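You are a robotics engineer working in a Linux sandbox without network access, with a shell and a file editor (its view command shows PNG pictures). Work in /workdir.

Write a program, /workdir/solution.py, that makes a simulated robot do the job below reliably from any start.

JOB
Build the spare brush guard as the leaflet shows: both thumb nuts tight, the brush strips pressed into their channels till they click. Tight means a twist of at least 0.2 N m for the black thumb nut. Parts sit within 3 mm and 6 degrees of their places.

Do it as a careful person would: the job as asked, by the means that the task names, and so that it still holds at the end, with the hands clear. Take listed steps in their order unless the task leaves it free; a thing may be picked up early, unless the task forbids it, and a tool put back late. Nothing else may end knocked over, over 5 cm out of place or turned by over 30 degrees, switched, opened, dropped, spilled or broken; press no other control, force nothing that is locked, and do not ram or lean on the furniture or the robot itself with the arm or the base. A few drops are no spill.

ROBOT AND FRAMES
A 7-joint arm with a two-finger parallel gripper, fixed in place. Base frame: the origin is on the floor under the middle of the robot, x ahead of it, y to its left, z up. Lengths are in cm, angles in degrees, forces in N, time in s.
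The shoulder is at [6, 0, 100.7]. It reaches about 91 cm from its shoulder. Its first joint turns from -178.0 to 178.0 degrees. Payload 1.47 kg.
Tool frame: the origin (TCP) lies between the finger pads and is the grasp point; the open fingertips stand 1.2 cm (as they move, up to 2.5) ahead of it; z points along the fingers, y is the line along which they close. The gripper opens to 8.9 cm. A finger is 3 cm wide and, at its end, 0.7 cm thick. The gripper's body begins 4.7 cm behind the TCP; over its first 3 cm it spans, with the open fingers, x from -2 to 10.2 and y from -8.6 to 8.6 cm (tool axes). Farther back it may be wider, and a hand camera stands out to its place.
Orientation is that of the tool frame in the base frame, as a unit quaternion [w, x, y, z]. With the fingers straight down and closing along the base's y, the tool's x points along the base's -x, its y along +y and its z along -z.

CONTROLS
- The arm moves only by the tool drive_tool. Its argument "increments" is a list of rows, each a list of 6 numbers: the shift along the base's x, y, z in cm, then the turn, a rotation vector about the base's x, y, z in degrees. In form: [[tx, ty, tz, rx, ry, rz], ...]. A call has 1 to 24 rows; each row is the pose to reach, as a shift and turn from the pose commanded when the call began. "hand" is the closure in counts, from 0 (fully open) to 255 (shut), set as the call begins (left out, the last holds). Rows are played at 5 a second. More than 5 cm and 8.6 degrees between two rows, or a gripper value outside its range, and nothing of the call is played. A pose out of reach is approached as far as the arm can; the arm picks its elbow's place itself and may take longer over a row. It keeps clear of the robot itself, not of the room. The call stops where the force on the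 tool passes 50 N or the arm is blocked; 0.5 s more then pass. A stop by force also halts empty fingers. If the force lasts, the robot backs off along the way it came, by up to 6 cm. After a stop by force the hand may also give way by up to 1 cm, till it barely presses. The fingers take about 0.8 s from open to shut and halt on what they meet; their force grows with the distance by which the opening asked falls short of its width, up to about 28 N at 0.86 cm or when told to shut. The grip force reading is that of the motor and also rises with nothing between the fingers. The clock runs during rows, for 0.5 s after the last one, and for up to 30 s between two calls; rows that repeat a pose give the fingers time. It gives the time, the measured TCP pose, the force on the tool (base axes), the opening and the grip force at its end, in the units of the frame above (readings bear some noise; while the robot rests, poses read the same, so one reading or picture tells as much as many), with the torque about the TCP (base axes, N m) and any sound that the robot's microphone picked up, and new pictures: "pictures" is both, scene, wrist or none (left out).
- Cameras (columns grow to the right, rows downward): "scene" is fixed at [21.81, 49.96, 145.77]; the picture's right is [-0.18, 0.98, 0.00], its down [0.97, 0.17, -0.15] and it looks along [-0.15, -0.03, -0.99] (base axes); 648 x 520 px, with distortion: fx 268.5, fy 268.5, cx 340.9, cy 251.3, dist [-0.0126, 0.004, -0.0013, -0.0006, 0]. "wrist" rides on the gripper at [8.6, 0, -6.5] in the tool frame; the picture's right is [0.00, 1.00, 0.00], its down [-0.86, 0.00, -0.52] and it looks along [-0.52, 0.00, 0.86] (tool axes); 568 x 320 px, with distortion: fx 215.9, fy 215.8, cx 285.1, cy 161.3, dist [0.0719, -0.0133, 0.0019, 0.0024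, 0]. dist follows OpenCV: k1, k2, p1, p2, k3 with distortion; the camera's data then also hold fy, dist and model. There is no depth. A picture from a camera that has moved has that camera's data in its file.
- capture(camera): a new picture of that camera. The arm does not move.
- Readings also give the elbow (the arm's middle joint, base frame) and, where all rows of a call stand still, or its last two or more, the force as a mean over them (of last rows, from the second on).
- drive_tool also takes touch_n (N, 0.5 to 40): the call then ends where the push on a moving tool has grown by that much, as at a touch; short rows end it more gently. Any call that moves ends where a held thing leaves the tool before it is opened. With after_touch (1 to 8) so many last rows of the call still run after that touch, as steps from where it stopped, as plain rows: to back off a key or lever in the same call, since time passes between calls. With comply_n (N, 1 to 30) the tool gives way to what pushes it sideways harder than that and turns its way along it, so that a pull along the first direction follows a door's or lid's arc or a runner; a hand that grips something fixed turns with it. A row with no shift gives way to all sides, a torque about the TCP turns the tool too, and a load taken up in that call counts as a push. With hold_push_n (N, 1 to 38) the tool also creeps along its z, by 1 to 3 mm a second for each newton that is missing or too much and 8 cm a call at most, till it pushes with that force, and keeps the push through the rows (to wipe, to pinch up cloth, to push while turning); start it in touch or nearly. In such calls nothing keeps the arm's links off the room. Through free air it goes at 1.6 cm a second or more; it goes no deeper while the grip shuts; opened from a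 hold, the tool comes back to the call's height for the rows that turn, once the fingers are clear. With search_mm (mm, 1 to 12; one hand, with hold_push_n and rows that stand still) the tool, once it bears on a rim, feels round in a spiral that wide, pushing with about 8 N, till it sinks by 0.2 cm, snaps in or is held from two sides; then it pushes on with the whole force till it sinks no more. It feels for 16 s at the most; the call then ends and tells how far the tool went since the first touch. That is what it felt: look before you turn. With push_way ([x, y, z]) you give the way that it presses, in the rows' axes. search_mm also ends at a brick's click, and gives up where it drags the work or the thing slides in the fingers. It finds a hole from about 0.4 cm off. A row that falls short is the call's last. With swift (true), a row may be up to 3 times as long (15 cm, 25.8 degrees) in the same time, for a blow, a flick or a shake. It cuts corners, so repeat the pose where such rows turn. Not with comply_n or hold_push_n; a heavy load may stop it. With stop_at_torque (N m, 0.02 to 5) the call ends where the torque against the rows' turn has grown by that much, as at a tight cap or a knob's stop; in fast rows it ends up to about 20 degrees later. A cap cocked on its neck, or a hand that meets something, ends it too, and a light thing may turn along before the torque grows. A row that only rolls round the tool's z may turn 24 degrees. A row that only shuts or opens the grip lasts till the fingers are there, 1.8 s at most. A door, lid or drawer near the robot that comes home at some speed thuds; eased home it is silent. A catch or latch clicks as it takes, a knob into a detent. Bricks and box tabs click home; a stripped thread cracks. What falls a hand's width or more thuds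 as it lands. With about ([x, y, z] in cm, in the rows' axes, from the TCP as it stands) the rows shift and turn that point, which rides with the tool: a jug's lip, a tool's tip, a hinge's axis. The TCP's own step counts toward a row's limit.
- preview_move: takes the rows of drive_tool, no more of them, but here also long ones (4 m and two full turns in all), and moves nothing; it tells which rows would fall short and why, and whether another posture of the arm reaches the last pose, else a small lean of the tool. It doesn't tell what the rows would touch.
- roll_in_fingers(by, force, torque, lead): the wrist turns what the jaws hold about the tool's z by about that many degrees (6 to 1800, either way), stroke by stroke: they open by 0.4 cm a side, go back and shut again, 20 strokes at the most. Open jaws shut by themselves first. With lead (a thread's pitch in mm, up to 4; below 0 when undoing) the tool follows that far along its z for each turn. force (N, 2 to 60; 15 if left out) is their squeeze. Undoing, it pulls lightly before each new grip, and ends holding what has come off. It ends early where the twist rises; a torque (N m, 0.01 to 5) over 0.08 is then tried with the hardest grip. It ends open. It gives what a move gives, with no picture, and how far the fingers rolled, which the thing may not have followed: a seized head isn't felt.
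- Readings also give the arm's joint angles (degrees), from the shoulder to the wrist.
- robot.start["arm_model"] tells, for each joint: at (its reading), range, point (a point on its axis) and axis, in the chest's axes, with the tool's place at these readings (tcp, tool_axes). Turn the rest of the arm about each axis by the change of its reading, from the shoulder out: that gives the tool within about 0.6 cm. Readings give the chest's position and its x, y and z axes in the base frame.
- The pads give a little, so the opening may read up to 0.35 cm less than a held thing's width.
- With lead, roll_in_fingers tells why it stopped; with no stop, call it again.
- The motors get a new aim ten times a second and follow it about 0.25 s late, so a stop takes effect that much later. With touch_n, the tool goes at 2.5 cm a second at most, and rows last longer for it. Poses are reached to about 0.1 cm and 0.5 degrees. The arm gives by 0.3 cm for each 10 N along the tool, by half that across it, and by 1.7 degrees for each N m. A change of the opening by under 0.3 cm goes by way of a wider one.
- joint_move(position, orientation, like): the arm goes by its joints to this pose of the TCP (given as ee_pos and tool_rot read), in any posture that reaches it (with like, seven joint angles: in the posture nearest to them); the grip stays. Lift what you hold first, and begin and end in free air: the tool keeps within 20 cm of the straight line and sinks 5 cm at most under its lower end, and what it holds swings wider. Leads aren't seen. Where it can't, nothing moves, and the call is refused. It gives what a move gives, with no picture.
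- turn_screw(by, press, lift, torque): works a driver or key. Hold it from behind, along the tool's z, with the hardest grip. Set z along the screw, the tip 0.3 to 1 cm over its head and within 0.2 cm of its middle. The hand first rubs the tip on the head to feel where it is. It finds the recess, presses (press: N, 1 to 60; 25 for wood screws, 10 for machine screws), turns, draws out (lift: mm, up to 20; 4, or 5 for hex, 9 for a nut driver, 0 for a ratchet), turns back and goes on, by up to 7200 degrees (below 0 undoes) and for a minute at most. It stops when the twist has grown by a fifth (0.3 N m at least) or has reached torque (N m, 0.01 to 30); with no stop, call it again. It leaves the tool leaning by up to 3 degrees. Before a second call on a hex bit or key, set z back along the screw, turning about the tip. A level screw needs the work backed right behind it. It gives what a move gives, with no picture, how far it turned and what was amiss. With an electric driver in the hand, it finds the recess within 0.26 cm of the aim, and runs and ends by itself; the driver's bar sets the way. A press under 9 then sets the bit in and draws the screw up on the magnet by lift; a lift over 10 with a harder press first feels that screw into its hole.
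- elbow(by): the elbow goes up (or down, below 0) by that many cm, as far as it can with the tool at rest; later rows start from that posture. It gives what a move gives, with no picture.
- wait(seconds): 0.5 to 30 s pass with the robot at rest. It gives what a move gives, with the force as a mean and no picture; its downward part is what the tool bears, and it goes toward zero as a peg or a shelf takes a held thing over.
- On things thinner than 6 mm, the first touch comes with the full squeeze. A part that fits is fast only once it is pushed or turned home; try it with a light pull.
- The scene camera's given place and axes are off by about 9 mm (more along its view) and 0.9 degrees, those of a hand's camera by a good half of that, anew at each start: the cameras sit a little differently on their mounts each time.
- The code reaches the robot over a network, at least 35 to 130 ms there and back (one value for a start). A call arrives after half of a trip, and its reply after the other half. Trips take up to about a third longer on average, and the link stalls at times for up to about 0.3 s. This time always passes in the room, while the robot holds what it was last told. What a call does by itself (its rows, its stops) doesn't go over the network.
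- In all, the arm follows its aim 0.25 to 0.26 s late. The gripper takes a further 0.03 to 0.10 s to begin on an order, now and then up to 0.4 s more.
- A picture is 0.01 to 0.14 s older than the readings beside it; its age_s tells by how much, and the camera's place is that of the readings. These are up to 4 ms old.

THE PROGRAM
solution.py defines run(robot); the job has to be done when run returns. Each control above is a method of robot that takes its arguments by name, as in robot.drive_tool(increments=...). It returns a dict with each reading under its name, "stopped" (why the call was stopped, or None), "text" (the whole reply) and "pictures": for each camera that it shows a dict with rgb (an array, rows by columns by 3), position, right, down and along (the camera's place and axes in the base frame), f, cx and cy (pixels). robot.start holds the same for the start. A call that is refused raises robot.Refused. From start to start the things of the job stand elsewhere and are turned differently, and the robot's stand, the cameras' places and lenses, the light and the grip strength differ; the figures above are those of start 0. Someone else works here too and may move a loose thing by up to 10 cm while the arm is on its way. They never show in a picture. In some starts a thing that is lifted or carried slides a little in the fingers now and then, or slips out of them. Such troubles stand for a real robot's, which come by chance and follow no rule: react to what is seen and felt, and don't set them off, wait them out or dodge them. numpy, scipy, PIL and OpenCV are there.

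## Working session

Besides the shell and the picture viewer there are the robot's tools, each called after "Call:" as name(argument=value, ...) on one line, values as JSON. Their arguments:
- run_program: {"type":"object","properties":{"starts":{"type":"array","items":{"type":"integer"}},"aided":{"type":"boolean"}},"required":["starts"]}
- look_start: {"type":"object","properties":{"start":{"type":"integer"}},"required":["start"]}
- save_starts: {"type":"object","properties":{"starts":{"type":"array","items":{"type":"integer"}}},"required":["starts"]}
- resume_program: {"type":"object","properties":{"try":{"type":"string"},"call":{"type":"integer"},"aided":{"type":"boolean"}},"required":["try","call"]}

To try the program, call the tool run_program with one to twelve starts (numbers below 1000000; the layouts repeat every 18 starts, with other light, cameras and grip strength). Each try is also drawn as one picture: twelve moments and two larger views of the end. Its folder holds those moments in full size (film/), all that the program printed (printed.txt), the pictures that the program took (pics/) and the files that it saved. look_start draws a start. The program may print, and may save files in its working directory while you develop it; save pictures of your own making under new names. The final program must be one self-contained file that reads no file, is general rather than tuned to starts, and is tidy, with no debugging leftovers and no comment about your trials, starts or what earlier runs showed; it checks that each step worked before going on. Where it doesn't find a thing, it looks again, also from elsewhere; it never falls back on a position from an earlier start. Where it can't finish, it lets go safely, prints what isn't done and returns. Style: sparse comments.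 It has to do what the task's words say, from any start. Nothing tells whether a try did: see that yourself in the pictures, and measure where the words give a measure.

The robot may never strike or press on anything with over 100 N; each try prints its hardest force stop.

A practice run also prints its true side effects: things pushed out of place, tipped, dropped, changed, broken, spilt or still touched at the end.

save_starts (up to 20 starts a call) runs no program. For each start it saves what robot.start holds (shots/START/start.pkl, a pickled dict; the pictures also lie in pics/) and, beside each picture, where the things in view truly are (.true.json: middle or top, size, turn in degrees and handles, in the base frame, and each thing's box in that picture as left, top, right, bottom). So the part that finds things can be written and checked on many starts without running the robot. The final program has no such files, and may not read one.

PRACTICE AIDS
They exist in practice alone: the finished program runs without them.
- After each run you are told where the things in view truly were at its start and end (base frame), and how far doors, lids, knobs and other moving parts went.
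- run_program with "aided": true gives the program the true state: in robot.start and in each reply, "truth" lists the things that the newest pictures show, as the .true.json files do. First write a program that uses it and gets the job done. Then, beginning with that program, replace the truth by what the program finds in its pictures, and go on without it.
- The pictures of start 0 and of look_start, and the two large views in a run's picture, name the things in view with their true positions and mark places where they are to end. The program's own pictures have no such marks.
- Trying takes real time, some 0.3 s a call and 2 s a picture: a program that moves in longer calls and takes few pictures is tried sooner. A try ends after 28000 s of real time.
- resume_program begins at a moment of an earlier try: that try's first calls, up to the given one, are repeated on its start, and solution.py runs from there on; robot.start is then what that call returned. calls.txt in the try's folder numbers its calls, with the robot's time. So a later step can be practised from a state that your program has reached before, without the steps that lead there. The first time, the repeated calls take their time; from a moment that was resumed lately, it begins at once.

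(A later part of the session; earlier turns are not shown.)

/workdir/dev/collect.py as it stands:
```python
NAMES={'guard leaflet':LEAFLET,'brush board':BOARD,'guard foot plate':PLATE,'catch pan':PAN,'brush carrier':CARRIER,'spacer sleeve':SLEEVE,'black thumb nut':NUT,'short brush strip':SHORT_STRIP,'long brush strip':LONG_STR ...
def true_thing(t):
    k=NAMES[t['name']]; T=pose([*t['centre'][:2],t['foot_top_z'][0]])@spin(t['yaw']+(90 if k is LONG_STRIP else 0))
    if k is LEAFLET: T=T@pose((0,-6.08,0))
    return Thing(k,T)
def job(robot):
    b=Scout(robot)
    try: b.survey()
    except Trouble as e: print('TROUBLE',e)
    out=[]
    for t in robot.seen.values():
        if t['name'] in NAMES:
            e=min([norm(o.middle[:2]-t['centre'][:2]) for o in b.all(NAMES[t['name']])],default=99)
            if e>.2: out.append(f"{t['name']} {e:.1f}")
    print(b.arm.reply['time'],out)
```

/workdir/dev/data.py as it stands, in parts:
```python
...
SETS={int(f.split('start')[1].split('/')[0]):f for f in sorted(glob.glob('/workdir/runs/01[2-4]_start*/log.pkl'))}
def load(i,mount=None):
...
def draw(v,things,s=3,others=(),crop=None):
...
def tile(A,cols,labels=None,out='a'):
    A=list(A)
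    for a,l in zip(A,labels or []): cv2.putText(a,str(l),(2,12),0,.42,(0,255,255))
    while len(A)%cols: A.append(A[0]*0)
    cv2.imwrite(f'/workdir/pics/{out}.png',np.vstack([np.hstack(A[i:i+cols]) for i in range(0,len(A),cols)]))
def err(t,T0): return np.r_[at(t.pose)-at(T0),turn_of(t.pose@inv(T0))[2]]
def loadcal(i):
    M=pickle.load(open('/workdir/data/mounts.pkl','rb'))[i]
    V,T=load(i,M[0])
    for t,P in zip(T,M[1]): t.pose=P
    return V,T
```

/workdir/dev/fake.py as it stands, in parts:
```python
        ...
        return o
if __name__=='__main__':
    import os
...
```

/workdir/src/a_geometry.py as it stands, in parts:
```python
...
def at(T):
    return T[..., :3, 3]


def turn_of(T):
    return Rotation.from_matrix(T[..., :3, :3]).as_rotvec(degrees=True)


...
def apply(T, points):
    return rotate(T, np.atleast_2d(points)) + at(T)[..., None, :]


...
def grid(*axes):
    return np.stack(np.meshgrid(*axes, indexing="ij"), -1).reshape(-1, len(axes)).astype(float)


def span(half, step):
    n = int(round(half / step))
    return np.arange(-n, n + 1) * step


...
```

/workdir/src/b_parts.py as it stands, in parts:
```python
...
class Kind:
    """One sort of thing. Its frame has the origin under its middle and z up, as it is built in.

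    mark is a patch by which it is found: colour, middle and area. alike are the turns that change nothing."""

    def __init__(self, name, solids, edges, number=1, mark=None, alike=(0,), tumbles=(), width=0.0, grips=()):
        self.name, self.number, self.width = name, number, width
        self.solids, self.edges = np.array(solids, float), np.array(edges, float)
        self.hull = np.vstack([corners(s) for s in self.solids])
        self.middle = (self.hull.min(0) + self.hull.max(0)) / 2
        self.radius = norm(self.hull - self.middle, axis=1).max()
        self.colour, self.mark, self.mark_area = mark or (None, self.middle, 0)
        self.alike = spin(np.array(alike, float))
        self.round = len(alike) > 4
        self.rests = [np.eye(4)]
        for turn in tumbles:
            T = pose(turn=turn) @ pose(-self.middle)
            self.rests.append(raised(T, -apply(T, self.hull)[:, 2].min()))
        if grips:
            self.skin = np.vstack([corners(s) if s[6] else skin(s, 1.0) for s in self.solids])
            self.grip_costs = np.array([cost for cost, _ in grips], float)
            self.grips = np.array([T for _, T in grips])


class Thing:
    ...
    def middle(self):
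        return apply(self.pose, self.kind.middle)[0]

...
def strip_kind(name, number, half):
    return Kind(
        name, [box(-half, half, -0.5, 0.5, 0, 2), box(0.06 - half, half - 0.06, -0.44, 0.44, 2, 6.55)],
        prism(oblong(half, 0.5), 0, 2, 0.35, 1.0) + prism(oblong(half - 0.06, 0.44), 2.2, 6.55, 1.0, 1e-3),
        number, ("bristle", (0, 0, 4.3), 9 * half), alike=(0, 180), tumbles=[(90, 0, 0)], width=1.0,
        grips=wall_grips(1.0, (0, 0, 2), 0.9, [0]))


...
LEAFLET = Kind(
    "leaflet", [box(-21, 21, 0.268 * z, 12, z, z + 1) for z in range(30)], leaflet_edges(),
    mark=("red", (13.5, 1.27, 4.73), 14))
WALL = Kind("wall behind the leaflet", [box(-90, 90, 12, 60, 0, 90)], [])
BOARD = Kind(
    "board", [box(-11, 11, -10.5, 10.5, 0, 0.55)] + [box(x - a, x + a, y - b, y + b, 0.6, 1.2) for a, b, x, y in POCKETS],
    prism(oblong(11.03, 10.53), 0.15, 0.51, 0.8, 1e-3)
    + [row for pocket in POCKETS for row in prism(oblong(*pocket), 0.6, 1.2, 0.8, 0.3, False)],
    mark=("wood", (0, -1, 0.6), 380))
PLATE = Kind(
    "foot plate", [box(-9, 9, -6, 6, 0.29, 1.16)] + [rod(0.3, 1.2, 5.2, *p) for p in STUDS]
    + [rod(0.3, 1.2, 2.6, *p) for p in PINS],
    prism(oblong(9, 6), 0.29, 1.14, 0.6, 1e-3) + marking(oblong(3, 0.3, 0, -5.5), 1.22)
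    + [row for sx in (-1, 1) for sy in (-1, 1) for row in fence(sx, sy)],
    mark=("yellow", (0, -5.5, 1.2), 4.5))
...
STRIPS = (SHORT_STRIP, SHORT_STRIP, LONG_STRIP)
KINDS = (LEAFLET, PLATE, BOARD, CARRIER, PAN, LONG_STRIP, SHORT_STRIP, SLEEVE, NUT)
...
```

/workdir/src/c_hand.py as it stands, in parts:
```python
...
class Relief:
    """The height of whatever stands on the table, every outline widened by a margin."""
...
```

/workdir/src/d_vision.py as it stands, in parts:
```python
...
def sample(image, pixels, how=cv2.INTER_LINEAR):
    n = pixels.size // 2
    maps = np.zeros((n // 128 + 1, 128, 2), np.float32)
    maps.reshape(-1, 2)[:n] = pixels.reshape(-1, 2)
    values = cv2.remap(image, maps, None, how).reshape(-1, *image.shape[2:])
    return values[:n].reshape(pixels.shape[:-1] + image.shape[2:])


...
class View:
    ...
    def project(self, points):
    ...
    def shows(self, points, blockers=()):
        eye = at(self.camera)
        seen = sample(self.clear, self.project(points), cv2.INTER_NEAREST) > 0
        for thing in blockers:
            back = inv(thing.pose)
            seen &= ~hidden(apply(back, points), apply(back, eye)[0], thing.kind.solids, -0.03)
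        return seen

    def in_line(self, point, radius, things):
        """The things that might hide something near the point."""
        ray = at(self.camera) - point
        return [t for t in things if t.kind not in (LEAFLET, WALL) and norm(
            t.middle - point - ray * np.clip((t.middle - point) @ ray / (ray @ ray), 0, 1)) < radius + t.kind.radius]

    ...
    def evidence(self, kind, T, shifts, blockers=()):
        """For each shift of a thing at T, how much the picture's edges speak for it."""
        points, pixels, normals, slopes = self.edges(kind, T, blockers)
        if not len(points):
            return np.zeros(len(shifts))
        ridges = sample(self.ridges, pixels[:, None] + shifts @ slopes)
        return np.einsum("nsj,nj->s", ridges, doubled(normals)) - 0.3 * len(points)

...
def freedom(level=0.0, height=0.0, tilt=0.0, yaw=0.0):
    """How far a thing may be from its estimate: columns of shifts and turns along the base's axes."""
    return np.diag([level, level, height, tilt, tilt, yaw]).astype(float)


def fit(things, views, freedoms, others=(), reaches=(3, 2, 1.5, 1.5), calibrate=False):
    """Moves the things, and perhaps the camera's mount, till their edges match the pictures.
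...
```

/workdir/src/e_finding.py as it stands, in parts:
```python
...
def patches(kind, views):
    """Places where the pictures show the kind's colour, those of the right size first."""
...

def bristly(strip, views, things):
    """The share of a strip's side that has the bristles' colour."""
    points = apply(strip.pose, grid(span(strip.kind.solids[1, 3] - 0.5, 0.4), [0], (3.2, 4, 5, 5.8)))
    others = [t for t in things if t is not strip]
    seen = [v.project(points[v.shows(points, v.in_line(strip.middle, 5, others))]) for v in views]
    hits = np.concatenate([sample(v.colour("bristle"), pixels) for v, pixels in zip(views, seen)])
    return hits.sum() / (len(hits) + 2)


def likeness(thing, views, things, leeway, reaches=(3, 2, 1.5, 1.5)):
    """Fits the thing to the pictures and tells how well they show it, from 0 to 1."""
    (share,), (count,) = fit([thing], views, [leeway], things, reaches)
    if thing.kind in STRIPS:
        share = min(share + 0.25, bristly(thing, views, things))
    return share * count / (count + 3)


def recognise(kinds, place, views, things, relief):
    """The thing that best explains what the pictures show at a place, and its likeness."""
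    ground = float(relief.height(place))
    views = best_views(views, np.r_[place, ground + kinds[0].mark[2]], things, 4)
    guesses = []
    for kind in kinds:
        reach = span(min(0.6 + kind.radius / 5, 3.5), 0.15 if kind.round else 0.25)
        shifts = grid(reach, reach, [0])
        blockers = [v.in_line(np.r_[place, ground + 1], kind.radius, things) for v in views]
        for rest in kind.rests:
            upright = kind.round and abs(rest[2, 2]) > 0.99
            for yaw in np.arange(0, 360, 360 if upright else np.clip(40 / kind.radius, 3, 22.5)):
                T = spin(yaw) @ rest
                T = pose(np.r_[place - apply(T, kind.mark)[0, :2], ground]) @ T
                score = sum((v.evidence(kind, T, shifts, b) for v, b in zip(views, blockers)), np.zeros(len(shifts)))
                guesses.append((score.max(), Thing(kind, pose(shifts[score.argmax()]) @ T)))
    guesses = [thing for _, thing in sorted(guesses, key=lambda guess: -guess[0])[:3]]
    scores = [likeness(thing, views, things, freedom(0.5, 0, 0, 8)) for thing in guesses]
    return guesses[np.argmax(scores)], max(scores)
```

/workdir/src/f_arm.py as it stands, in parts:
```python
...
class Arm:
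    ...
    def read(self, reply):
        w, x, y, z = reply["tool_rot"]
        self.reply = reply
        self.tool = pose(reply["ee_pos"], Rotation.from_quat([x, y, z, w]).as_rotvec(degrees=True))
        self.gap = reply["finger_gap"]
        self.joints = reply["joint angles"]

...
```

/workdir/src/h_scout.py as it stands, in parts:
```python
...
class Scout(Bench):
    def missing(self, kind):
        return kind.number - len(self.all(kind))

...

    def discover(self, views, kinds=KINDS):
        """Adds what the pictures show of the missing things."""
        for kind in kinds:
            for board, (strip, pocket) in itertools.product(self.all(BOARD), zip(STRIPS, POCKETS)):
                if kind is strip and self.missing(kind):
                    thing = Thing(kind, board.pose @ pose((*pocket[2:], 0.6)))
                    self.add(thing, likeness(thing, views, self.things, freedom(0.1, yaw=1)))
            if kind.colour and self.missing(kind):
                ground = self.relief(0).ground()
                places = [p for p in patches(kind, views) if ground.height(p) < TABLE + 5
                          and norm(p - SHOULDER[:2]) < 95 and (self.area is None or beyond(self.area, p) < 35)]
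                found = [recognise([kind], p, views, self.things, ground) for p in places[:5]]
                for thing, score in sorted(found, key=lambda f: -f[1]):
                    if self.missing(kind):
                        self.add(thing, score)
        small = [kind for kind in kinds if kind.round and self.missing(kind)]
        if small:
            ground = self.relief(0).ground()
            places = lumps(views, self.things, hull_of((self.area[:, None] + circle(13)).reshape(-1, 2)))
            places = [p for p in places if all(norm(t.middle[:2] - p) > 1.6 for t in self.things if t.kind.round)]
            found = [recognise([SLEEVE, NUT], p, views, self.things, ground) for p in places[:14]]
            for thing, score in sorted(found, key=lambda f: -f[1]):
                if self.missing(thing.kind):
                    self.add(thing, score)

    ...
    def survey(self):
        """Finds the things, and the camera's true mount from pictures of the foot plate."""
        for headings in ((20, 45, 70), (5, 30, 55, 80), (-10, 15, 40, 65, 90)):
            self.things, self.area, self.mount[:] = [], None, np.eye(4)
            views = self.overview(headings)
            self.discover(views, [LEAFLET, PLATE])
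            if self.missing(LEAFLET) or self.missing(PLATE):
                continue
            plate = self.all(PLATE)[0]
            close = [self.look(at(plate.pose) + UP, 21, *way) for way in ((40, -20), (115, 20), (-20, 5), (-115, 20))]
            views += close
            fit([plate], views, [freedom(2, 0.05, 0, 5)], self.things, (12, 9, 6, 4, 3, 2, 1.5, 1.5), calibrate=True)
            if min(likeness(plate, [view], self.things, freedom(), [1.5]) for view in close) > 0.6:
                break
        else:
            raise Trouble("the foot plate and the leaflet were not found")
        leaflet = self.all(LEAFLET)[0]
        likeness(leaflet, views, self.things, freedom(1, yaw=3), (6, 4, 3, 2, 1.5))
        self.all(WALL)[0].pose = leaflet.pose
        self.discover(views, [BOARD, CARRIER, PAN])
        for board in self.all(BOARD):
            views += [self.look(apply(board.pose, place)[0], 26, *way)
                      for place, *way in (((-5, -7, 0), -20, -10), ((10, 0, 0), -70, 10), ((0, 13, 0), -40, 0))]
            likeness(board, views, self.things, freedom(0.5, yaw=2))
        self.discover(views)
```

Call:
run_program(starts=[1,7,8,9,10,14,16], aided=true)

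```text
start 1: the program ran to its end; ended at 38 s after 20 calls; force stops 0; side effects: none; picture: runs/014_start1/film.png
truly, at the start (base frame, cm): guard foot plate middle [37.7, 35.2, 76.6], turned 28.0 degrees; catch pan middle [21.5, 46.8, 74.8], turned 66.0 degrees; spacer sleeve middle [66.8, 12.5, 75.0], turned 58.0 degrees; spacer sleeve middle [44.3, 51.1, 75.0], turned -157.0 degrees; spacer sleeve middle [64.0, 22.0, 75.6], turned -174.0 degrees; spacer sleeve middle [56.3, 9.9, 75.6], turned 86.0 degrees; brush carrier middle [31.9, 58.3, 74.7], turned -43.0 degrees; black thumb nut middle [40.9, 20.9, 75.4], turned 79.0 degrees; black thumb nut middle [53.9, 39.5, 74.8], turned -135.0 degrees; long brush strip middle [57.9, 29.2, 77.9], turned -135.0 degrees; short brush strip middle [53.1, 26.5, 77.9], turned -45.0 degrees; short brush strip middle [60.9, 18.8, 77.9], turned -45.0 degrees; brush board middle [55.2, 20.9, 74.6], turned -45.0 degrees; guard leaflet middle [54.3, 55.7, 88.7], turned -44.0 degrees
truly, at the end (base frame, cm): guard foot plate middle [37.7, 35.2, 76.6], turned 28.0 degrees; catch pan middle [21.5, 46.8, 74.8], turned 66.0 degrees; spacer sleeve middle [66.8, 12.5, 75.0], turned 58.0 degrees; spacer sleeve middle [44.3, 51.1, 75.0], turned -157.0 degrees; spacer sleeve middle [64.0, 22.0, 75.6], turned -174.0 degrees; spacer sleeve middle [56.3, 9.9, 75.6], turned 86.0 degrees; brush carrier middle [31.9, 58.3, 74.7], turned -43.0 degrees; black thumb nut middle [40.9, 20.9, 75.4], turned 79.0 degrees; black thumb nut middle [53.9, 39.5, 74.8], turned -135.0 degrees; long brush strip middle [57.9, 29.2, 77.9], turned -135.0 degrees; short brush strip middle [53.1, 26.5, 77.9], turned -45.0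 degrees; short brush strip middle [60.9, 18.8, 77.9], turned -45.0 degrees; brush board middle [55.2, 20.9, 74.6], turned -45.0 degrees; guard leaflet middle [54.3, 55.7, 88.7], turned -44.0 degrees; moulded knob middle [77.1, -6.3, 74.8], turned -5.0 degrees
truly, parts that move: sample box left side turns from 90 (shut) to 0 (open) degrees: 0 at the start, 0 to 0 on the way, 0 at the end
37.6 []
real 55 cpu 11 calls 21

start 7: the program ran to its end; ended at 36 s after 20 calls; force stops 0; side effects: none; picture: runs/014_start7/film.png
truly, at the start (base frame, cm): guard foot plate middle [35.3, 40.6, 76.6], turned -43.0 degrees; catch pan middle [15.0, 48.4, 74.8], turned 39.0 degrees; spacer sleeve middle [34.9, 27.3, 75.0], turned -157.0 degrees; spacer sleeve middle [51.3, 9.2, 75.6], turned 19.0 degrees; spacer sleeve middle [28.6, 27.7, 75.0], turned -124.0 degrees; spacer sleeve middle [48.4, 40.8, 75.0], turned -61.0 degrees; brush carrier middle [21.4, 60.3, 74.7], turned -54.0 degrees; black thumb nut middle [71.0, 25.4, 74.8], turned 30.0 degrees; black thumb nut middle [25.5, 35.5, 74.8], turned 70.0 degrees; long brush strip middle [52.2, 28.9, 77.9], turned -135.0 degrees; short brush strip middle [47.4, 26.2, 77.9], turned -45.0 degrees; short brush strip middle [55.2, 18.4, 77.9], turned -45.0 degrees; guard leaflet middle [46.9, 55.2, 88.7], turned -45.0 degrees
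truly, at the end (base frame, cm): guard foot plate middle [35.3, 40.6, 76.6], turned -43.0 degrees; catch pan middle [15.0, 48.4, 74.8], turned 39.0 degrees; spacer sleeve middle [34.9, 27.3, 75.0], turned -157.0 degrees; spacer sleeve middle [51.3, 9.2, 75.6], turned 19.0 degrees; spacer sleeve middle [28.6, 27.7, 75.0], turned -124.0 degrees; spacer sleeve middle [48.4, 40.8, 75.0], turned -61.0 degrees; brush carrier middle [21.4, 60.3, 74.7], turned -54.0 degrees; black thumb nut middle [71.0, 25.4, 74.8], turned 30.0 degrees; black thumb nut middle [25.5, 35.5, 74.8], turned 70.0 degrees; long brush strip middle [52.2, 28.9, 77.9], turned -135.0 degrees; short brush strip middle [47.4, 26.2, 77.9], turned -45.0 degrees; short brush strip middle [55.2, 18.4, 77.9], turned -45.0 degrees; brush board middle [49.5, 20.5, 74.6], turned -45.0 degrees; guard leaflet middle [46.9, 55.2, 88.7], turned -45.0 degrees; moulded knob middle [70.0, -6.4, 74.8], turned -5.0 degrees
36.2 []
real 54 cpu 10 calls 21

start 8: the program ran to its end; ended at 36 s after 20 calls; force stops 0; side effects: none; picture: runs/014_start8/film.png
truly, at the start (base frame, cm): guard foot plate middle [45.1, 35.0, 76.6], turned 43.0 degrees; catch pan middle [26.5, 39.1, 74.8], turned 139.0 degrees; spacer sleeve middle [52.0, 23.8, 75.6], turned -50.0 degrees; spacer sleeve middle [47.2, 10.4, 75.0], turned 119.0 degrees; spacer sleeve middle [57.3, 11.6, 75.6], turned -39.0 degrees; spacer sleeve middle [52.9, 7.2, 75.0], turned -109.0 degrees; brush carrier middle [32.9, 53.2, 74.7], turned -45.0 degrees; black thumb nut middle [58.5, 32.8, 74.8], turned 88.0 degrees; black thumb nut middle [72.7, 25.8, 74.8], turned 19.0 degrees; long brush strip middle [62.8, 25.3, 77.9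], turned -135.0 degrees; short brush strip middle [58.0, 22.6, 77.9], turned -45.0 degrees; short brush strip middle [65.8, 14.8, 77.9], turned -45.0 degrees; guard leaflet middle [55.7, 54.6, 88.7], turned -46.0 degrees; brush board middle [60.1, 17.0, 74.6], turned -45.0 degrees
truly, at the end (base frame, cm): guard foot plate middle [45.1, 35.0, 76.6], turned 43.0 degrees; catch pan middle [26.5, 39.1, 74.8], turned 139.0 degrees; spacer sleeve middle [52.0, 23.8, 75.6], turned -50.0 degrees; spacer sleeve middle [47.2, 10.4, 75.0], turned 119.0 degrees; spacer sleeve middle [57.3, 11.6, 75.6], turned -39.0 degrees; spacer sleeve middle [52.9, 7.2, 75.0], turned -109.0 degrees; brush carrier middle [32.9, 53.2, 74.7], turned -45.0 degrees; black thumb nut middle [58.5, 32.8, 74.8], turned 88.0 degrees; black thumb nut middle [72.7, 25.8, 74.8], turned 19.0 degrees; long brush strip middle [62.8, 25.3, 77.9], turned -135.0 degrees; short brush strip middle [58.0, 22.6, 77.9], turned -45.0 degrees; short brush strip middle [65.8, 14.8, 77.9], turned -45.0 degrees; brush board middle [60.1, 17.0, 74.6], turned -45.0 degrees; guard leaflet middle [55.7, 54.6, 88.7], turned -46.0 degrees; moulded knob middle [80.6, -9.9, 74.8], turned -5.0 degrees
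truly, parts that move: sample box left back ear turns from 90 (shut) to 0 (open) degrees: 0 at the start, 0 to 0 on the way, 0 at the end
36.1 []
real 47 cpu 10 calls 21

start 9: the program ran to its end; ended at 37 s after 24 calls; force stops 0; side effects: none; picture: runs/014_start9/film.png
truly, at the start (base frame, cm): guard foot plate middle [45.7, 48.5, 76.6], turned -52.0 degrees; catch pan middle [24.5, 48.9, 74.8], turned 135.0 degrees; spacer sleeve middle [28.8, 39.0, 75.0], turned 166.0 degrees; spacer sleeve middle [38.3, 40.7, 75.0], turned 26.0 degrees; spacer sleeve middle [72.9, 31.5, 75.0], turned 155.0 degrees; spacer sleeve middle [59.3, 15.0, 75.6], turned -9.0 degrees; brush carrier middle [28.3, 65.9, 74.7], turned -47.0 degrees; black thumb nut middle [61.8, 20.1, 75.4], turned -66.0 degrees; black thumb nut middle [38.4, 33.3, 74.8], turned -91.0 degrees; long brush strip middle [59.2, 35.9, 77.9], turned -135.0 degrees; short brush strip middle [54.4, 33.2, 77.9], turned -45.0 degrees; short brush strip middle [62.2, 25.5, 77.9], turned -45.0 degrees; brush board middle [56.6, 27.6, 74.6], turned -45.0 degrees; connector middle [68.9, -6.7, 74.8], turned -57.0 degrees; moulded knob middle [77.1, 0.7, 74.8], turned -5.0 degrees
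truly, at the end (base frame, cm): guard foot plate middle [45.7, 48.5, 76.6], turned -52.0 degrees; catch pan middle [24.5, 48.9, 74.8], turned 135.0 degrees; spacer sleeve middle [28.8, 39.0, 75.0], turned 166.0 degrees; spacer sleeve middle [38.3, 40.7, 75.0], turned 26.0 degrees; spacer sleeve middle [72.9, 31.5, 75.0], turned 155.0 degrees; spacer sleeve middle [59.3, 15.0, 75.6], turned -9.0 degrees; brush carrier middle [28.3, 65.9, 74.7], turned -47.0 degrees; black thumb nut middle [61.8, 20.1, 75.4], turned -66.0 degrees; black thumb nut middle [38.4, 33.3, 74.8], turned -91.0 degrees; long brush strip middle [59.2, 35.9, 77.9], turned -135.0 degrees; short brush strip middle [54.4, 33.2, 77.9], turned -45.0 degrees; short brush strip middle [62.2, 25.5, 77.9], turned -45.0 degrees
TROUBLE the foot plate and the leaflet were not found
36.5 ['brush board 99.0', 'guard leaflet 75.7', 'guard foot plate 99.0', 'catch pan 99.0', 'spacer sleeve 99.0', 'spacer sleeve 99.0', 'spacer sleeve 99.0', 'spacer sleeve 99.0', 'brush carrier 99.0', 'black thumb nut 99.0', 'black thumb nut 99.0', 'long brush strip 99.0', 'short brush strip 99.0', 'short brush strip 99.0']
real 39 cpu 7 calls 25

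start 10: the program ran to its end; ended at 42 s after 20 calls; force stops 0; side effects: none; picture: runs/014_start10/film.png
truly, at the start (base frame, cm): guard foot plate middle [32.2, 49.9, 76.6], turned 54.0 degrees; catch pan middle [8.8, 54.2, 74.8], turned 83.0 degrees; spacer sleeve middle [34.4, 29.8, 75.6], turned -74.0 degrees; spacer sleeve middle [50.2, 22.9, 75.6], turned 0.0 degrees; spacer sleeve middle [36.6, 39.7, 75.0], turned 159.0 degrees; spacer sleeve middle [25.7, 33.3, 75.0], turned 137.0 degrees; brush carrier middle [19.9, 65.7, 74.7], turned -99.0 degrees; black thumb nut middle [33.1, 25.0, 74.8], turned 138.0 degrees; black thumb nut middle [38.5, 21.7, 74.8], turned 162.0 degrees; long brush strip middle [48.6, 39.5, 77.9], turned -135.0 degrees; short brush strip middle [43.8, 36.8, 77.9], turned -45.0 degrees; short brush strip middle [51.6, 29.0, 77.9], turned -45.0 degrees
truly, at the end (base frame, cm): guard foot plate middle [32.2, 49.9, 76.6], turned 54.0 degrees; catch pan middle [8.8, 54.2, 74.8], turned 83.0 degrees; spacer sleeve middle [34.4, 29.8, 75.6], turned -74.0 degrees; spacer sleeve middle [50.2, 22.9, 75.6], turned 0.0 degrees; spacer sleeve middle [36.6, 39.7, 75.0], turned 159.0 degrees; spacer sleeve middle [25.7, 33.3, 75.0], turned 137.0 degrees; brush carrier middle [19.9, 65.7, 74.7], turned -99.0 degrees; black thumb nut middle [33.1, 25.0, 74.8], turned 138.0 degrees; black thumb nut middle [38.5, 21.7, 74.8], turned 162.0 degrees; long brush strip middle [48.6, 39.5, 77.9], turned -135.0 degrees; short brush strip middle [43.8, 36.8, 77.9], turned -45.0 degrees; short brush strip middle [51.6, 29.0, 77.9], turned -45.0 degrees; brush board middle [46.0, 31.1, 74.6], turned -45.0 degrees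; guard leaflet middle [45.8, 64.3, 88.7], turned -45.0 degrees; moulded knob middle [66.5, 4.3, 74.8], turned -5.0 degrees
41.5 []
real 56 cpu 12 calls 21

start 14: the program ran to its end; ended at 37 s after 20 calls; force stops 0; side effects: none; picture: runs/014_start14/film.png
truly, at the start (base frame, cm): guard foot plate middle [42.1, 46.2, 76.6], turned -52.0 degrees; catch pan middle [13.2, 51.8, 74.8], turned 73.0 degrees; spacer sleeve middle [26.0, 41.9, 75.0], turned -77.0 degrees; spacer sleeve middle [30.7, 34.6, 75.0], turned 64.0 degrees; spacer sleeve middle [56.1, 15.4, 75.6], turned -165.0 degrees; spacer sleeve middle [63.0, 33.5, 75.0], turned -141.0 degrees; brush carrier middle [26.9, 60.2, 74.7], turned -56.0 degrees; black thumb nut middle [36.2, 31.4, 74.8], turned -21.0 degrees; black thumb nut middle [44.5, 24.2, 75.4], turned 155.0 degrees; long brush strip middle [54.7, 30.0, 77.9], turned -134.0 degrees; short brush strip middle [49.9, 27.2, 77.9], turned -44.0 degrees; short brush strip middle [57.8, 19.6, 77.9], turned -44.0 degrees; guard leaflet middle [52.6, 58.3, 88.7], turned -45.0 degrees; brush board middle [52.1, 21.6, 74.6], turned -44.0 degrees
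truly, at the end (base frame, cm): guard foot plate middle [42.1, 46.2, 76.6], turned -52.0 degrees; catch pan middle [13.2, 51.8, 74.8], turned 73.0 degrees; spacer sleeve middle [26.0, 41.9, 75.0], turned -77.0 degrees; spacer sleeve middle [30.7, 34.6, 75.0], turned 64.0 degrees; spacer sleeve middle [56.1, 15.4, 75.6], turned -165.0 degrees; spacer sleeve middle [63.0, 33.5, 75.0], turned -141.0 degrees; brush carrier middle [26.9, 60.2, 74.7], turned -56.0 degrees; black thumb nut middle [36.2, 31.4, 74.8], turned -21.0 degrees; black thumb nut middle [44.5, 24.2, 75.4], turned 155.0 degrees; long brush strip middle [54.7, 30.0, 77.9], turned -134.0 degrees; short brush strip middle [49.9, 27.2, 77.9], turned -44.0 degrees; short brush strip middle [57.8, 19.6, 77.9], turned -44.0 degrees; brush board middle [52.1, 21.6, 74.6], turned -44.0 degrees; guard leaflet middle [52.6, 58.3, 88.7], turned -45.0 degrees; moulded knob middle [73.5, -2.8, 74.8], turned -5.0 degrees
truly, parts that move: sample box left back ear turns from 90 (shut) to 0 (open) degrees: 0 at the start, 0 to 0 on the way, 0 at the end
37.3 []
real 51 cpu 12 calls 21

start 16: the program ran to its end; ended at 37 s after 20 calls; force stops 0; side effects: none; picture: runs/014_start16/film.png
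truly, at the start (base frame, cm): guard foot plate middle [35.7, 35.2, 76.6], turned -131.0 degrees; catch pan middle [9.5, 51.7, 74.8], turned -38.0 degrees; spacer sleeve middle [19.1, 35.2, 75.0], turned -38.0 degrees; spacer sleeve middle [58.3, 23.2, 75.6], turned 94.0 degrees; spacer sleeve middle [48.0, 7.2, 75.6], turned 172.0 degrees; spacer sleeve middle [67.8, 22.3, 75.0], turned 76.0 degrees; brush carrier middle [23.2, 55.8, 74.7], turned -47.0 degrees; black thumb nut middle [40.0, 14.1, 75.4], turned -82.0 degrees; black thumb nut middle [55.4, 6.7, 74.8], turned -111.0 degrees; long brush strip middle [50.4, 28.1, 77.9], turned -133.0 degrees; short brush strip middle [45.7, 25.3, 77.9], turned -43.0 degrees; short brush strip middle [53.7, 17.8, 77.9], turned -43.0 degrees; guard leaflet middle [44.8, 56.6, 88.7], turned -44.0 degrees
truly, at the end (base frame, cm): guard foot plate middle [35.7, 35.2, 76.6], turned -131.0 degrees; catch pan middle [9.5, 51.7, 74.8], turned -38.0 degrees; spacer sleeve middle [19.1, 35.2, 75.0], turned -38.0 degrees; spacer sleeve middle [58.3, 23.2, 75.6], turned 94.0 degrees; spacer sleeve middle [48.0, 7.2, 75.6], turned 172.0 degrees; spacer sleeve middle [67.8, 22.3, 75.0], turned 76.0 degrees; brush carrier middle [23.2, 55.8, 74.7], turned -47.0 degrees; black thumb nut middle [40.0, 14.1, 75.4], turned -82.0 degrees; black thumb nut middle [55.4, 6.7, 74.8], turned -111.0 degrees; long brush strip middle [50.4, 28.1, 77.9], turned -133.0 degrees; short brush strip middle [45.7, 25.3, 77.9], turned -43.0 degrees; short brush strip middle [53.7, 17.8, 77.9], turned -43.0 degrees; brush board middle [48.0, 19.7, 74.6], turned -43.0 degrees; guard leaflet middle [44.8, 56.6, 88.7], turned -44.0 degrees; moulded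 knob middle [70.0, -6.4, 74.8], turned -5.0 degrees
truly, parts that move: sample box left back ear turns from 90 (shut) to 0 (open) degrees: 0 at the start, 0 to 0 on the way, 0 at the end
37.4 []
real 54 cpu 10 calls 21
```

```bash
cd /workdir/dev && cat > t7.py <<'E'
from data import *
A=[]
for i in (9,10):
    V,T=load(i)
    for v in V[1:4]: A.append(v.rgb[...,::-1].astype('uint8').copy())
tile(A,3)
E
python t7.py
```

```text
(no output)
```

View /workdir/pics/a.png

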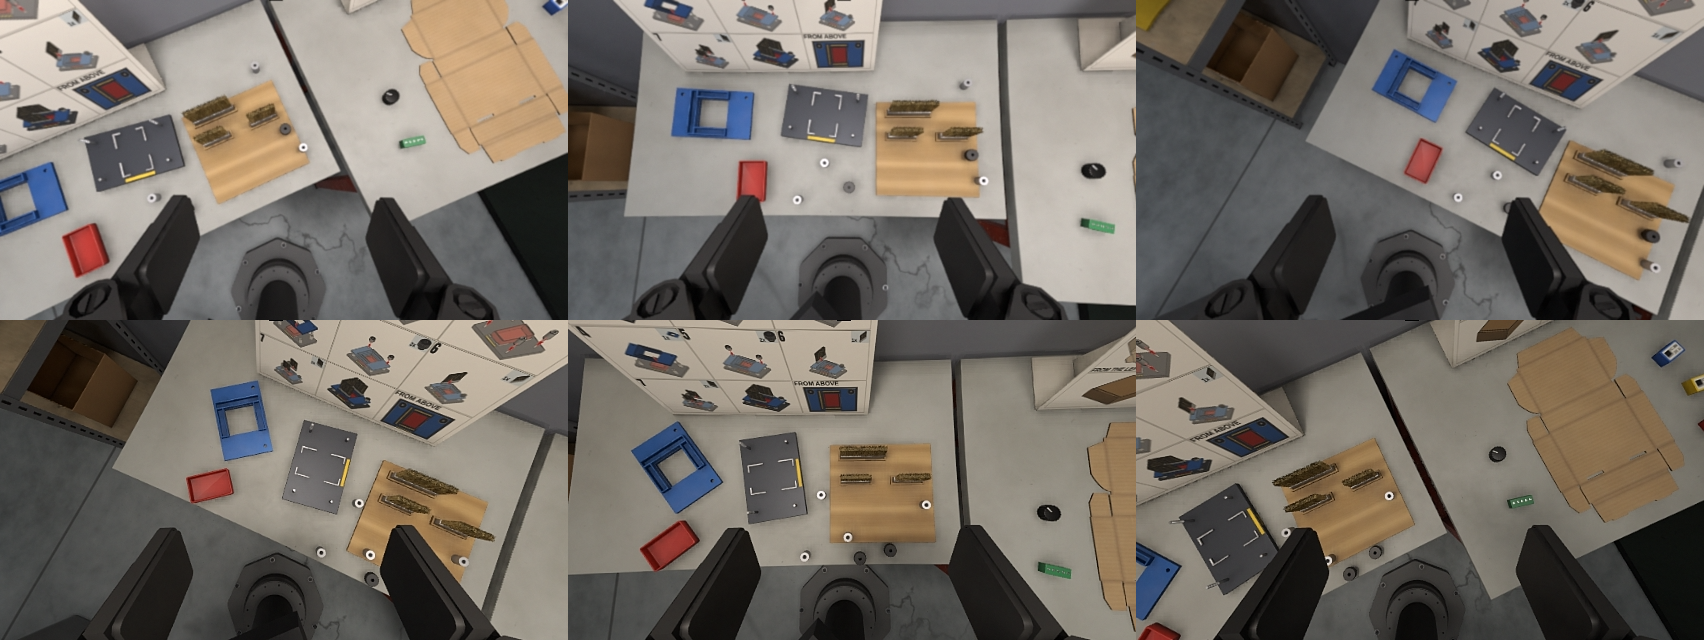

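```bash
cd /workdir/dev && cat > t7.py <<'E'
from data import *
V,T=load(9); V=V[1:4]; A=[]
for k in (LEAFLET,PLATE):
  for p in patches(k,V)[:5]:
    t,q=recognise([k],p,V,[],Relief([],0)); print(k.name,p,q,at(t.pose),turn_of(t.pose)[2],fit([t],V,[freedom()],[],[1.5]))
print([t.true for t in T if t.kind is LEAFLET])
E
python t7.py
```

```text
leaflet [55.03  5.96] 0.75 [56.94 -7.38 74.  ] 80.87996144064411 (array([0.89]), array([19.]))
leaflet [57.33 54.92] 0.63 [46.95 63.45 74.  ] -44.453614812912534 (array([0.64]), array([97.]))
leaflet [27.44 49.56] 0.6585365853658537 [31.82 60.89 74.  ] -123.29610996565849 (array([0.71]), array([38.]))
foot plate [41.2  45.52] 0.5869565217391305 [46.2  49.07 74.  ] -52.864093679826595 (array([0.58]), array([549.]))
foot plate [-20.89  98.45] 0.25 [-22.84 103.91  74.  ] 39.529759044314005 (array([0.28]), array([43.]))
[{'name': 'guard leaflet', 'centre': [49.8, 67.1, 88.7], 'size': [42.0, 12.1, 29.5], 'yaw': -43.0, 'tilt': 0, 'foot_top_z': [74.0, 103.5]}]
```

```bash
cd /workdir && cat > dev/ed.py <<'E'
def sub(f,*pairs):
    f='/workdir/'+(f if '/' in f else [g for g in __import__('glob').glob('src/'+f+'_*',root_dir='/workdir')][0]); s=open(f).read()
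    for a,b in zip(pairs[::2],pairs[1::2]):
        if isinstance(a,tuple):
            i=s.index(a[0]); j=s.index(a[1],i) if a[1] else len(s); s=s[:i]+b+s[j:]
        else:
            assert s.count(a)==1,(s.count(a),a); s=s.replace(a,b)
    open(f,'w').write(s)
E
cd dev && python - <<'E'
from ed import sub
sub('b',
'''    mark is a patch by which it is found: colour, middle and area. alike are the turns that change nothing."""

    def __init__(self, name, solids, edges, number=1, mark=None, alike=(0,), tumbles=(), width=0.0, grips=()):
        self.name, self.number, self.width = name, number, width
''','''    It is sought by its mark (colour, middle, area) and told by its edges and its swatch (colour, points).
    alike are the turns about z that change nothing, tumbles the other ways in which it may lie."""

    def __init__(self, name, solids, edges, number=1, mark=None, swatch=None, alike=(0,), tumbles=(), width=0.0, grips=()):
        self.name, self.number, self.width, self.swatch = name, number, width, swatch
''',
'''9 * half), alike=(0, 180), tumbles=[(90, 0, 0)], width=1.0,
        grips=''','''9 * half), ("bristle", grid(span(half - 0.6, 0.4), [0], (3.2, 4, 5, 5.8))),
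        alike=(0, 180), tumbles=[(90, 0, 0)], width=1.0, grips=''',
'''mark=("red", (13.5, 1.27, 4.73), 14))''','''mark=("red", (13.5, 1.27, 4.73), 14), swatch=("blue", grid((9.2, 9.7, 16.3, 17, 17.7), [0.9], (3, 3.5, 4, 4.5))))''')
sub('e',('def bristly','def likeness'),'''def colour_share(thing, views, things):
    colour, points = thing.kind.swatch
    points, others = apply(thing.pose, points), [t for t in things if t is not thing]
    seen = [v.project(points[v.shows(points, v.in_line(points.mean(0), 5, others))]) for v in views]
    hits = np.concatenate([sample(v.colour(colour), pixels) for v, pixels in zip(views, seen)])
    return hits.sum() / (len(hits) + 2)


''','''    if thing.kind in STRIPS:
        share = min(share + 0.25, bristly(thing, views, things))''','''    if thing.kind.swatch:
        share = min(share + 0.25, colour_share(thing, views, things))''',
'''"""The thing that best explains what the pictures show at a place, and its likeness."""''','''"""The thing that best explains what the pictures show at a place, its likeness and the weight of evidence."""''',
('    guesses = [thing for',None),'''    guesses.sort(key=lambda guess: -guess[0])
    found = [(thing, likeness(thing, views, things, freedom(0.5, yaw=8)), weight) for weight, thing in guesses[:3]]
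    return max(found, key=lambda f: f[1])
''')
sub('h','''                for thing, score in sorted(found, key=lambda f: -f[1]):
                    if self.missing(kind):
                        self.add(thing, score)
''','''                self.add_best(found)
''','''            for thing, score in sorted(found, key=lambda f: -f[1]):
                if self.missing(thing.kind):
                    self.add(thing, score)
''','''            self.add_best(found)
''','''    def discover(''','''    def add_best(self, found):
        for thing, score, weight in sorted(found, key=lambda f: -f[2]):
            if weight > 0 and self.missing(thing.kind):
                self.add(thing, score)

    def discover(''','''            self.discover(views, [LEAFLET, PLATE])
''','''            for view in np.roll(views, -(len(views) // 2)):
                self.discover([view], [LEAFLET, PLATE])
''')
E
cat > t8.py <<'E'
from data import *
import time
class R: pass
def hook(b,T):
    orig=b.add; b.notes=[]
    def add(t,q):
        e=min([norm(t.middle[:2]-o.true['centre'][:2]) for o in T if o.kind is t.kind],default=99); n=len(b.things); orig(t,q); took=len(b.things)>n
        nm=t.kind.name.split()[-1][:3]
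        if e<1.5: b.notes.append(f"{nm}{q*100:.0f}"+('' if took else '-')+(f'(e{e:.1f})' if e>.25 and t.kind not in(LEAFLET,PLATE) else ''))
        elif q>.45: b.notes.append(f"[{'TOOK' if took else ''}{nm}{q*100:.0f}]")
    b.add=add
if __name__=='__main__':
  for i in sorted(SETS):
    V,T=load(i); r=R(); r.start=V[0].o; b=Scout(r); b.mount=V[0].mount; it=iter(V[1:])
    if i not in (1,7,8,9,10,14,16): it=iter(V[1:8]+V[10:13])
    if i==9: it=iter(V[1:4]+[v for k,v in enumerate(load('/workdir/runs/013_start9/log.pkl',b.mount)[0]) if k in(4,5,6,7,10,11,12)])
    b.travel=b.look=lambda *a,**k: next(it); hook(b,T); t0=time.time()
    try: b.survey()
    except (Trouble,StopIteration) as e: print('FAIL',repr(e))
    print(i,' '.join(b.notes),'missing',[k.name for k in KINDS if b.missing(k)],round(time.time()-t0))
E
python t8.py
```

```text
0 lea84 pla90 boa81 car89 pan91 str96 str90 [str78] [TOOKstr76] nut84 nut96 sle91 sle94 sle91 sle69 missing [] 12
1 lea75 pla92 boa78 car89 pan96 str98 str96 str96 nut93 nut92 sle92 sle93 sle91 sle91 missing [] 9
2 lea83 pla93 [TOOKboa61] car80 pan89 str49-(e1.4) str86 str26-(e1.4) str27-(e1.5) str86 [TOOKstr61] nut88 nut83 sle89 sle95 sle81 sle89- sle47-(e0.4) missing ['spacer sleeve'] 13
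3 lea84 pla93 boa69 car91 pan90 str98 str95 [TOOKstr73] sle93 nut92 sle96 nut91 sle89 sle65 missing [] 12
4 lea83 pla97 boa70 car89 pan81 str83 str88 str94 nut96 nut96 sle96 sle93 sle90 sle65 missing [] 13
5 lea80 pla93 [TOOKboa76] car92 pan88 [str45] str99 str96 [str56] str73-(e0.6) nut91 sle98 sle94 sle92 sle96 nut95 missing ['short brush strip'] 11
6 lea84 pla90 boa91 car82 pan64 str77 str85 str87 sle95 sle93 nut94 sle88 sle87- sle92 nut79 missing [] 6
7 lea85 pla93 boa85 car88 pan98 str87 str82 str83 nut98 sle94 nut90 sle94 sle94 sle87 missing [] 8
8 lea79 pla87 boa74 car91 pan85 str96 str95 str82 nut93 sle92 nut94 sle91 sle88 sle90 missing [] 8
9 lea84 pla95 boa73 car84 pan88 str90 str97 str93 sle89 sle95 nut96 sle88 nut93 sle89 missing [] 10
10 lea85 pla79 boa83 car91 pan95 str91 str87 str81 sle95 sle93 nut93 sle88 sle96 nut91 missing [] 11
11 pla84 [TOOKlea80] boa69 car88 pan59-(e0.9) pan94 str89 str90 str90 nut93 sle95 sle93 nut87 sle89 sle84 missing [] 9
FAIL StopIteration()
12 lea79 pla57- pla55- pla56- pla42- pla49- [lea57] pla51- missing ['leaflet', 'foot plate', 'board', 'brush carrier', 'catch pan', 'long brush strip', 'short brush strip', 'spacer sleeve', 'thumb nut'] 2
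13 [TOOKlea84] pla93 boa64 car87 pan92 str93(e0.3) str84 nut94 sle93 sle95 nut91 sle90 sle91 missing ['short brush strip'] 12
14 lea85 pla95 boa83 car91 pan93 str90 str85 str83 nut92 sle97 sle94 nut87 sle89 sle92 missing [] 11
15 lea80 pla91 boa64 car86 pan96 str98 str97 str96 nut97 sle94 sle95 sle94 nut94 sle79 missing [] 9
16 lea85 pla93 boa86 car88 pan94 str82 str90 str86 sle93 nut91 nut95 sle89 sle91 sle86 missing [] 9
17 lea82 pla75 boa66 car84 pan83 [TOOKstr70] [TOOKstr84] [TOOKstr86] nut92 sle89 sle89 nut85 sle86 [sle51] missing ['spacer sleeve'] 14
```

```bash
cd /workdir/dev && cat > t7.py <<'E'
from data import *
A=[]
for i in (0,2,5,13,17,12):
    V,T=loadcal(i); B=[t for t in T if t.kind is BOARD][0]
    print(i,[apply(inv(B.pose),np.r_[p,74.6])[0,:2] for p in patches(BOARD,V[1:8])[:5]],err(B,true_thing(B.true).pose),fit([B],V[1:8],[freedom()],T,[1.5]),fit([B],V[10:13],[freedom()],T,[1.5]))
    A.append(draw(V[2],[B],3,T,(520,480))); A.append(draw(V[11],[B],2,T,(520,480)))
tile(A,4)
E
python t7.py
```

```text
0 [array([-0.76,  0.4 ]), array([53.81, -5.53]), array([ 2.17, -0.5 ]), array([-6.04, -2.36]), array([-4.22,  2.45])] [0.01 0.04 0.   0.03] (array([0.92]), array([380.])) (array([0.93]), array([252.]))
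2 [array([-0.32, -0.62]), array([ 2.81, -0.29]), array([-1.16, -5.66]), array([ 49.19, -13.96]), array([-6.41, -4.66])] [0.   0.   0.   0.11] (array([0.83]), array([337.])) (array([0.87]), array([247.]))
5 [array([ 0., -1.]), array([ 50.47, -10.11]), array([-5.82, -2.04]), array([-1.56, -6.74])] [-0.02 -0.04  0.    0.03] (array([0.93]), array([340.])) (array([0.9]), array([259.]))
13 [array([ 1.15, -0.91]), array([50.51, -3.89]), array([-0.52,  1.72]), array([-5.21, -3.37])] [-0.02 -0.08  0.   -0.39] (array([0.89]), array([406.])) (array([0.91]), array([250.]))
17 [array([-0.36, -0.28]), array([51.88, -6.29]), array([-3.3 ,  0.41]), array([-1.32, -5.44])] [ 0.08 -0.02  0.   -0.01] (array([0.87]), array([401.])) (array([0.85]), array([261.]))
12 [array([-0.04, -1.06]), array([52.53, -8.56]), array([-0.86, -5.88]), array([-6.2 , -1.52])] [ 0.09 -0.03  0.    0.  ] (array([0.85]), array([361.])) (array([0.83]), array([257.]))
```

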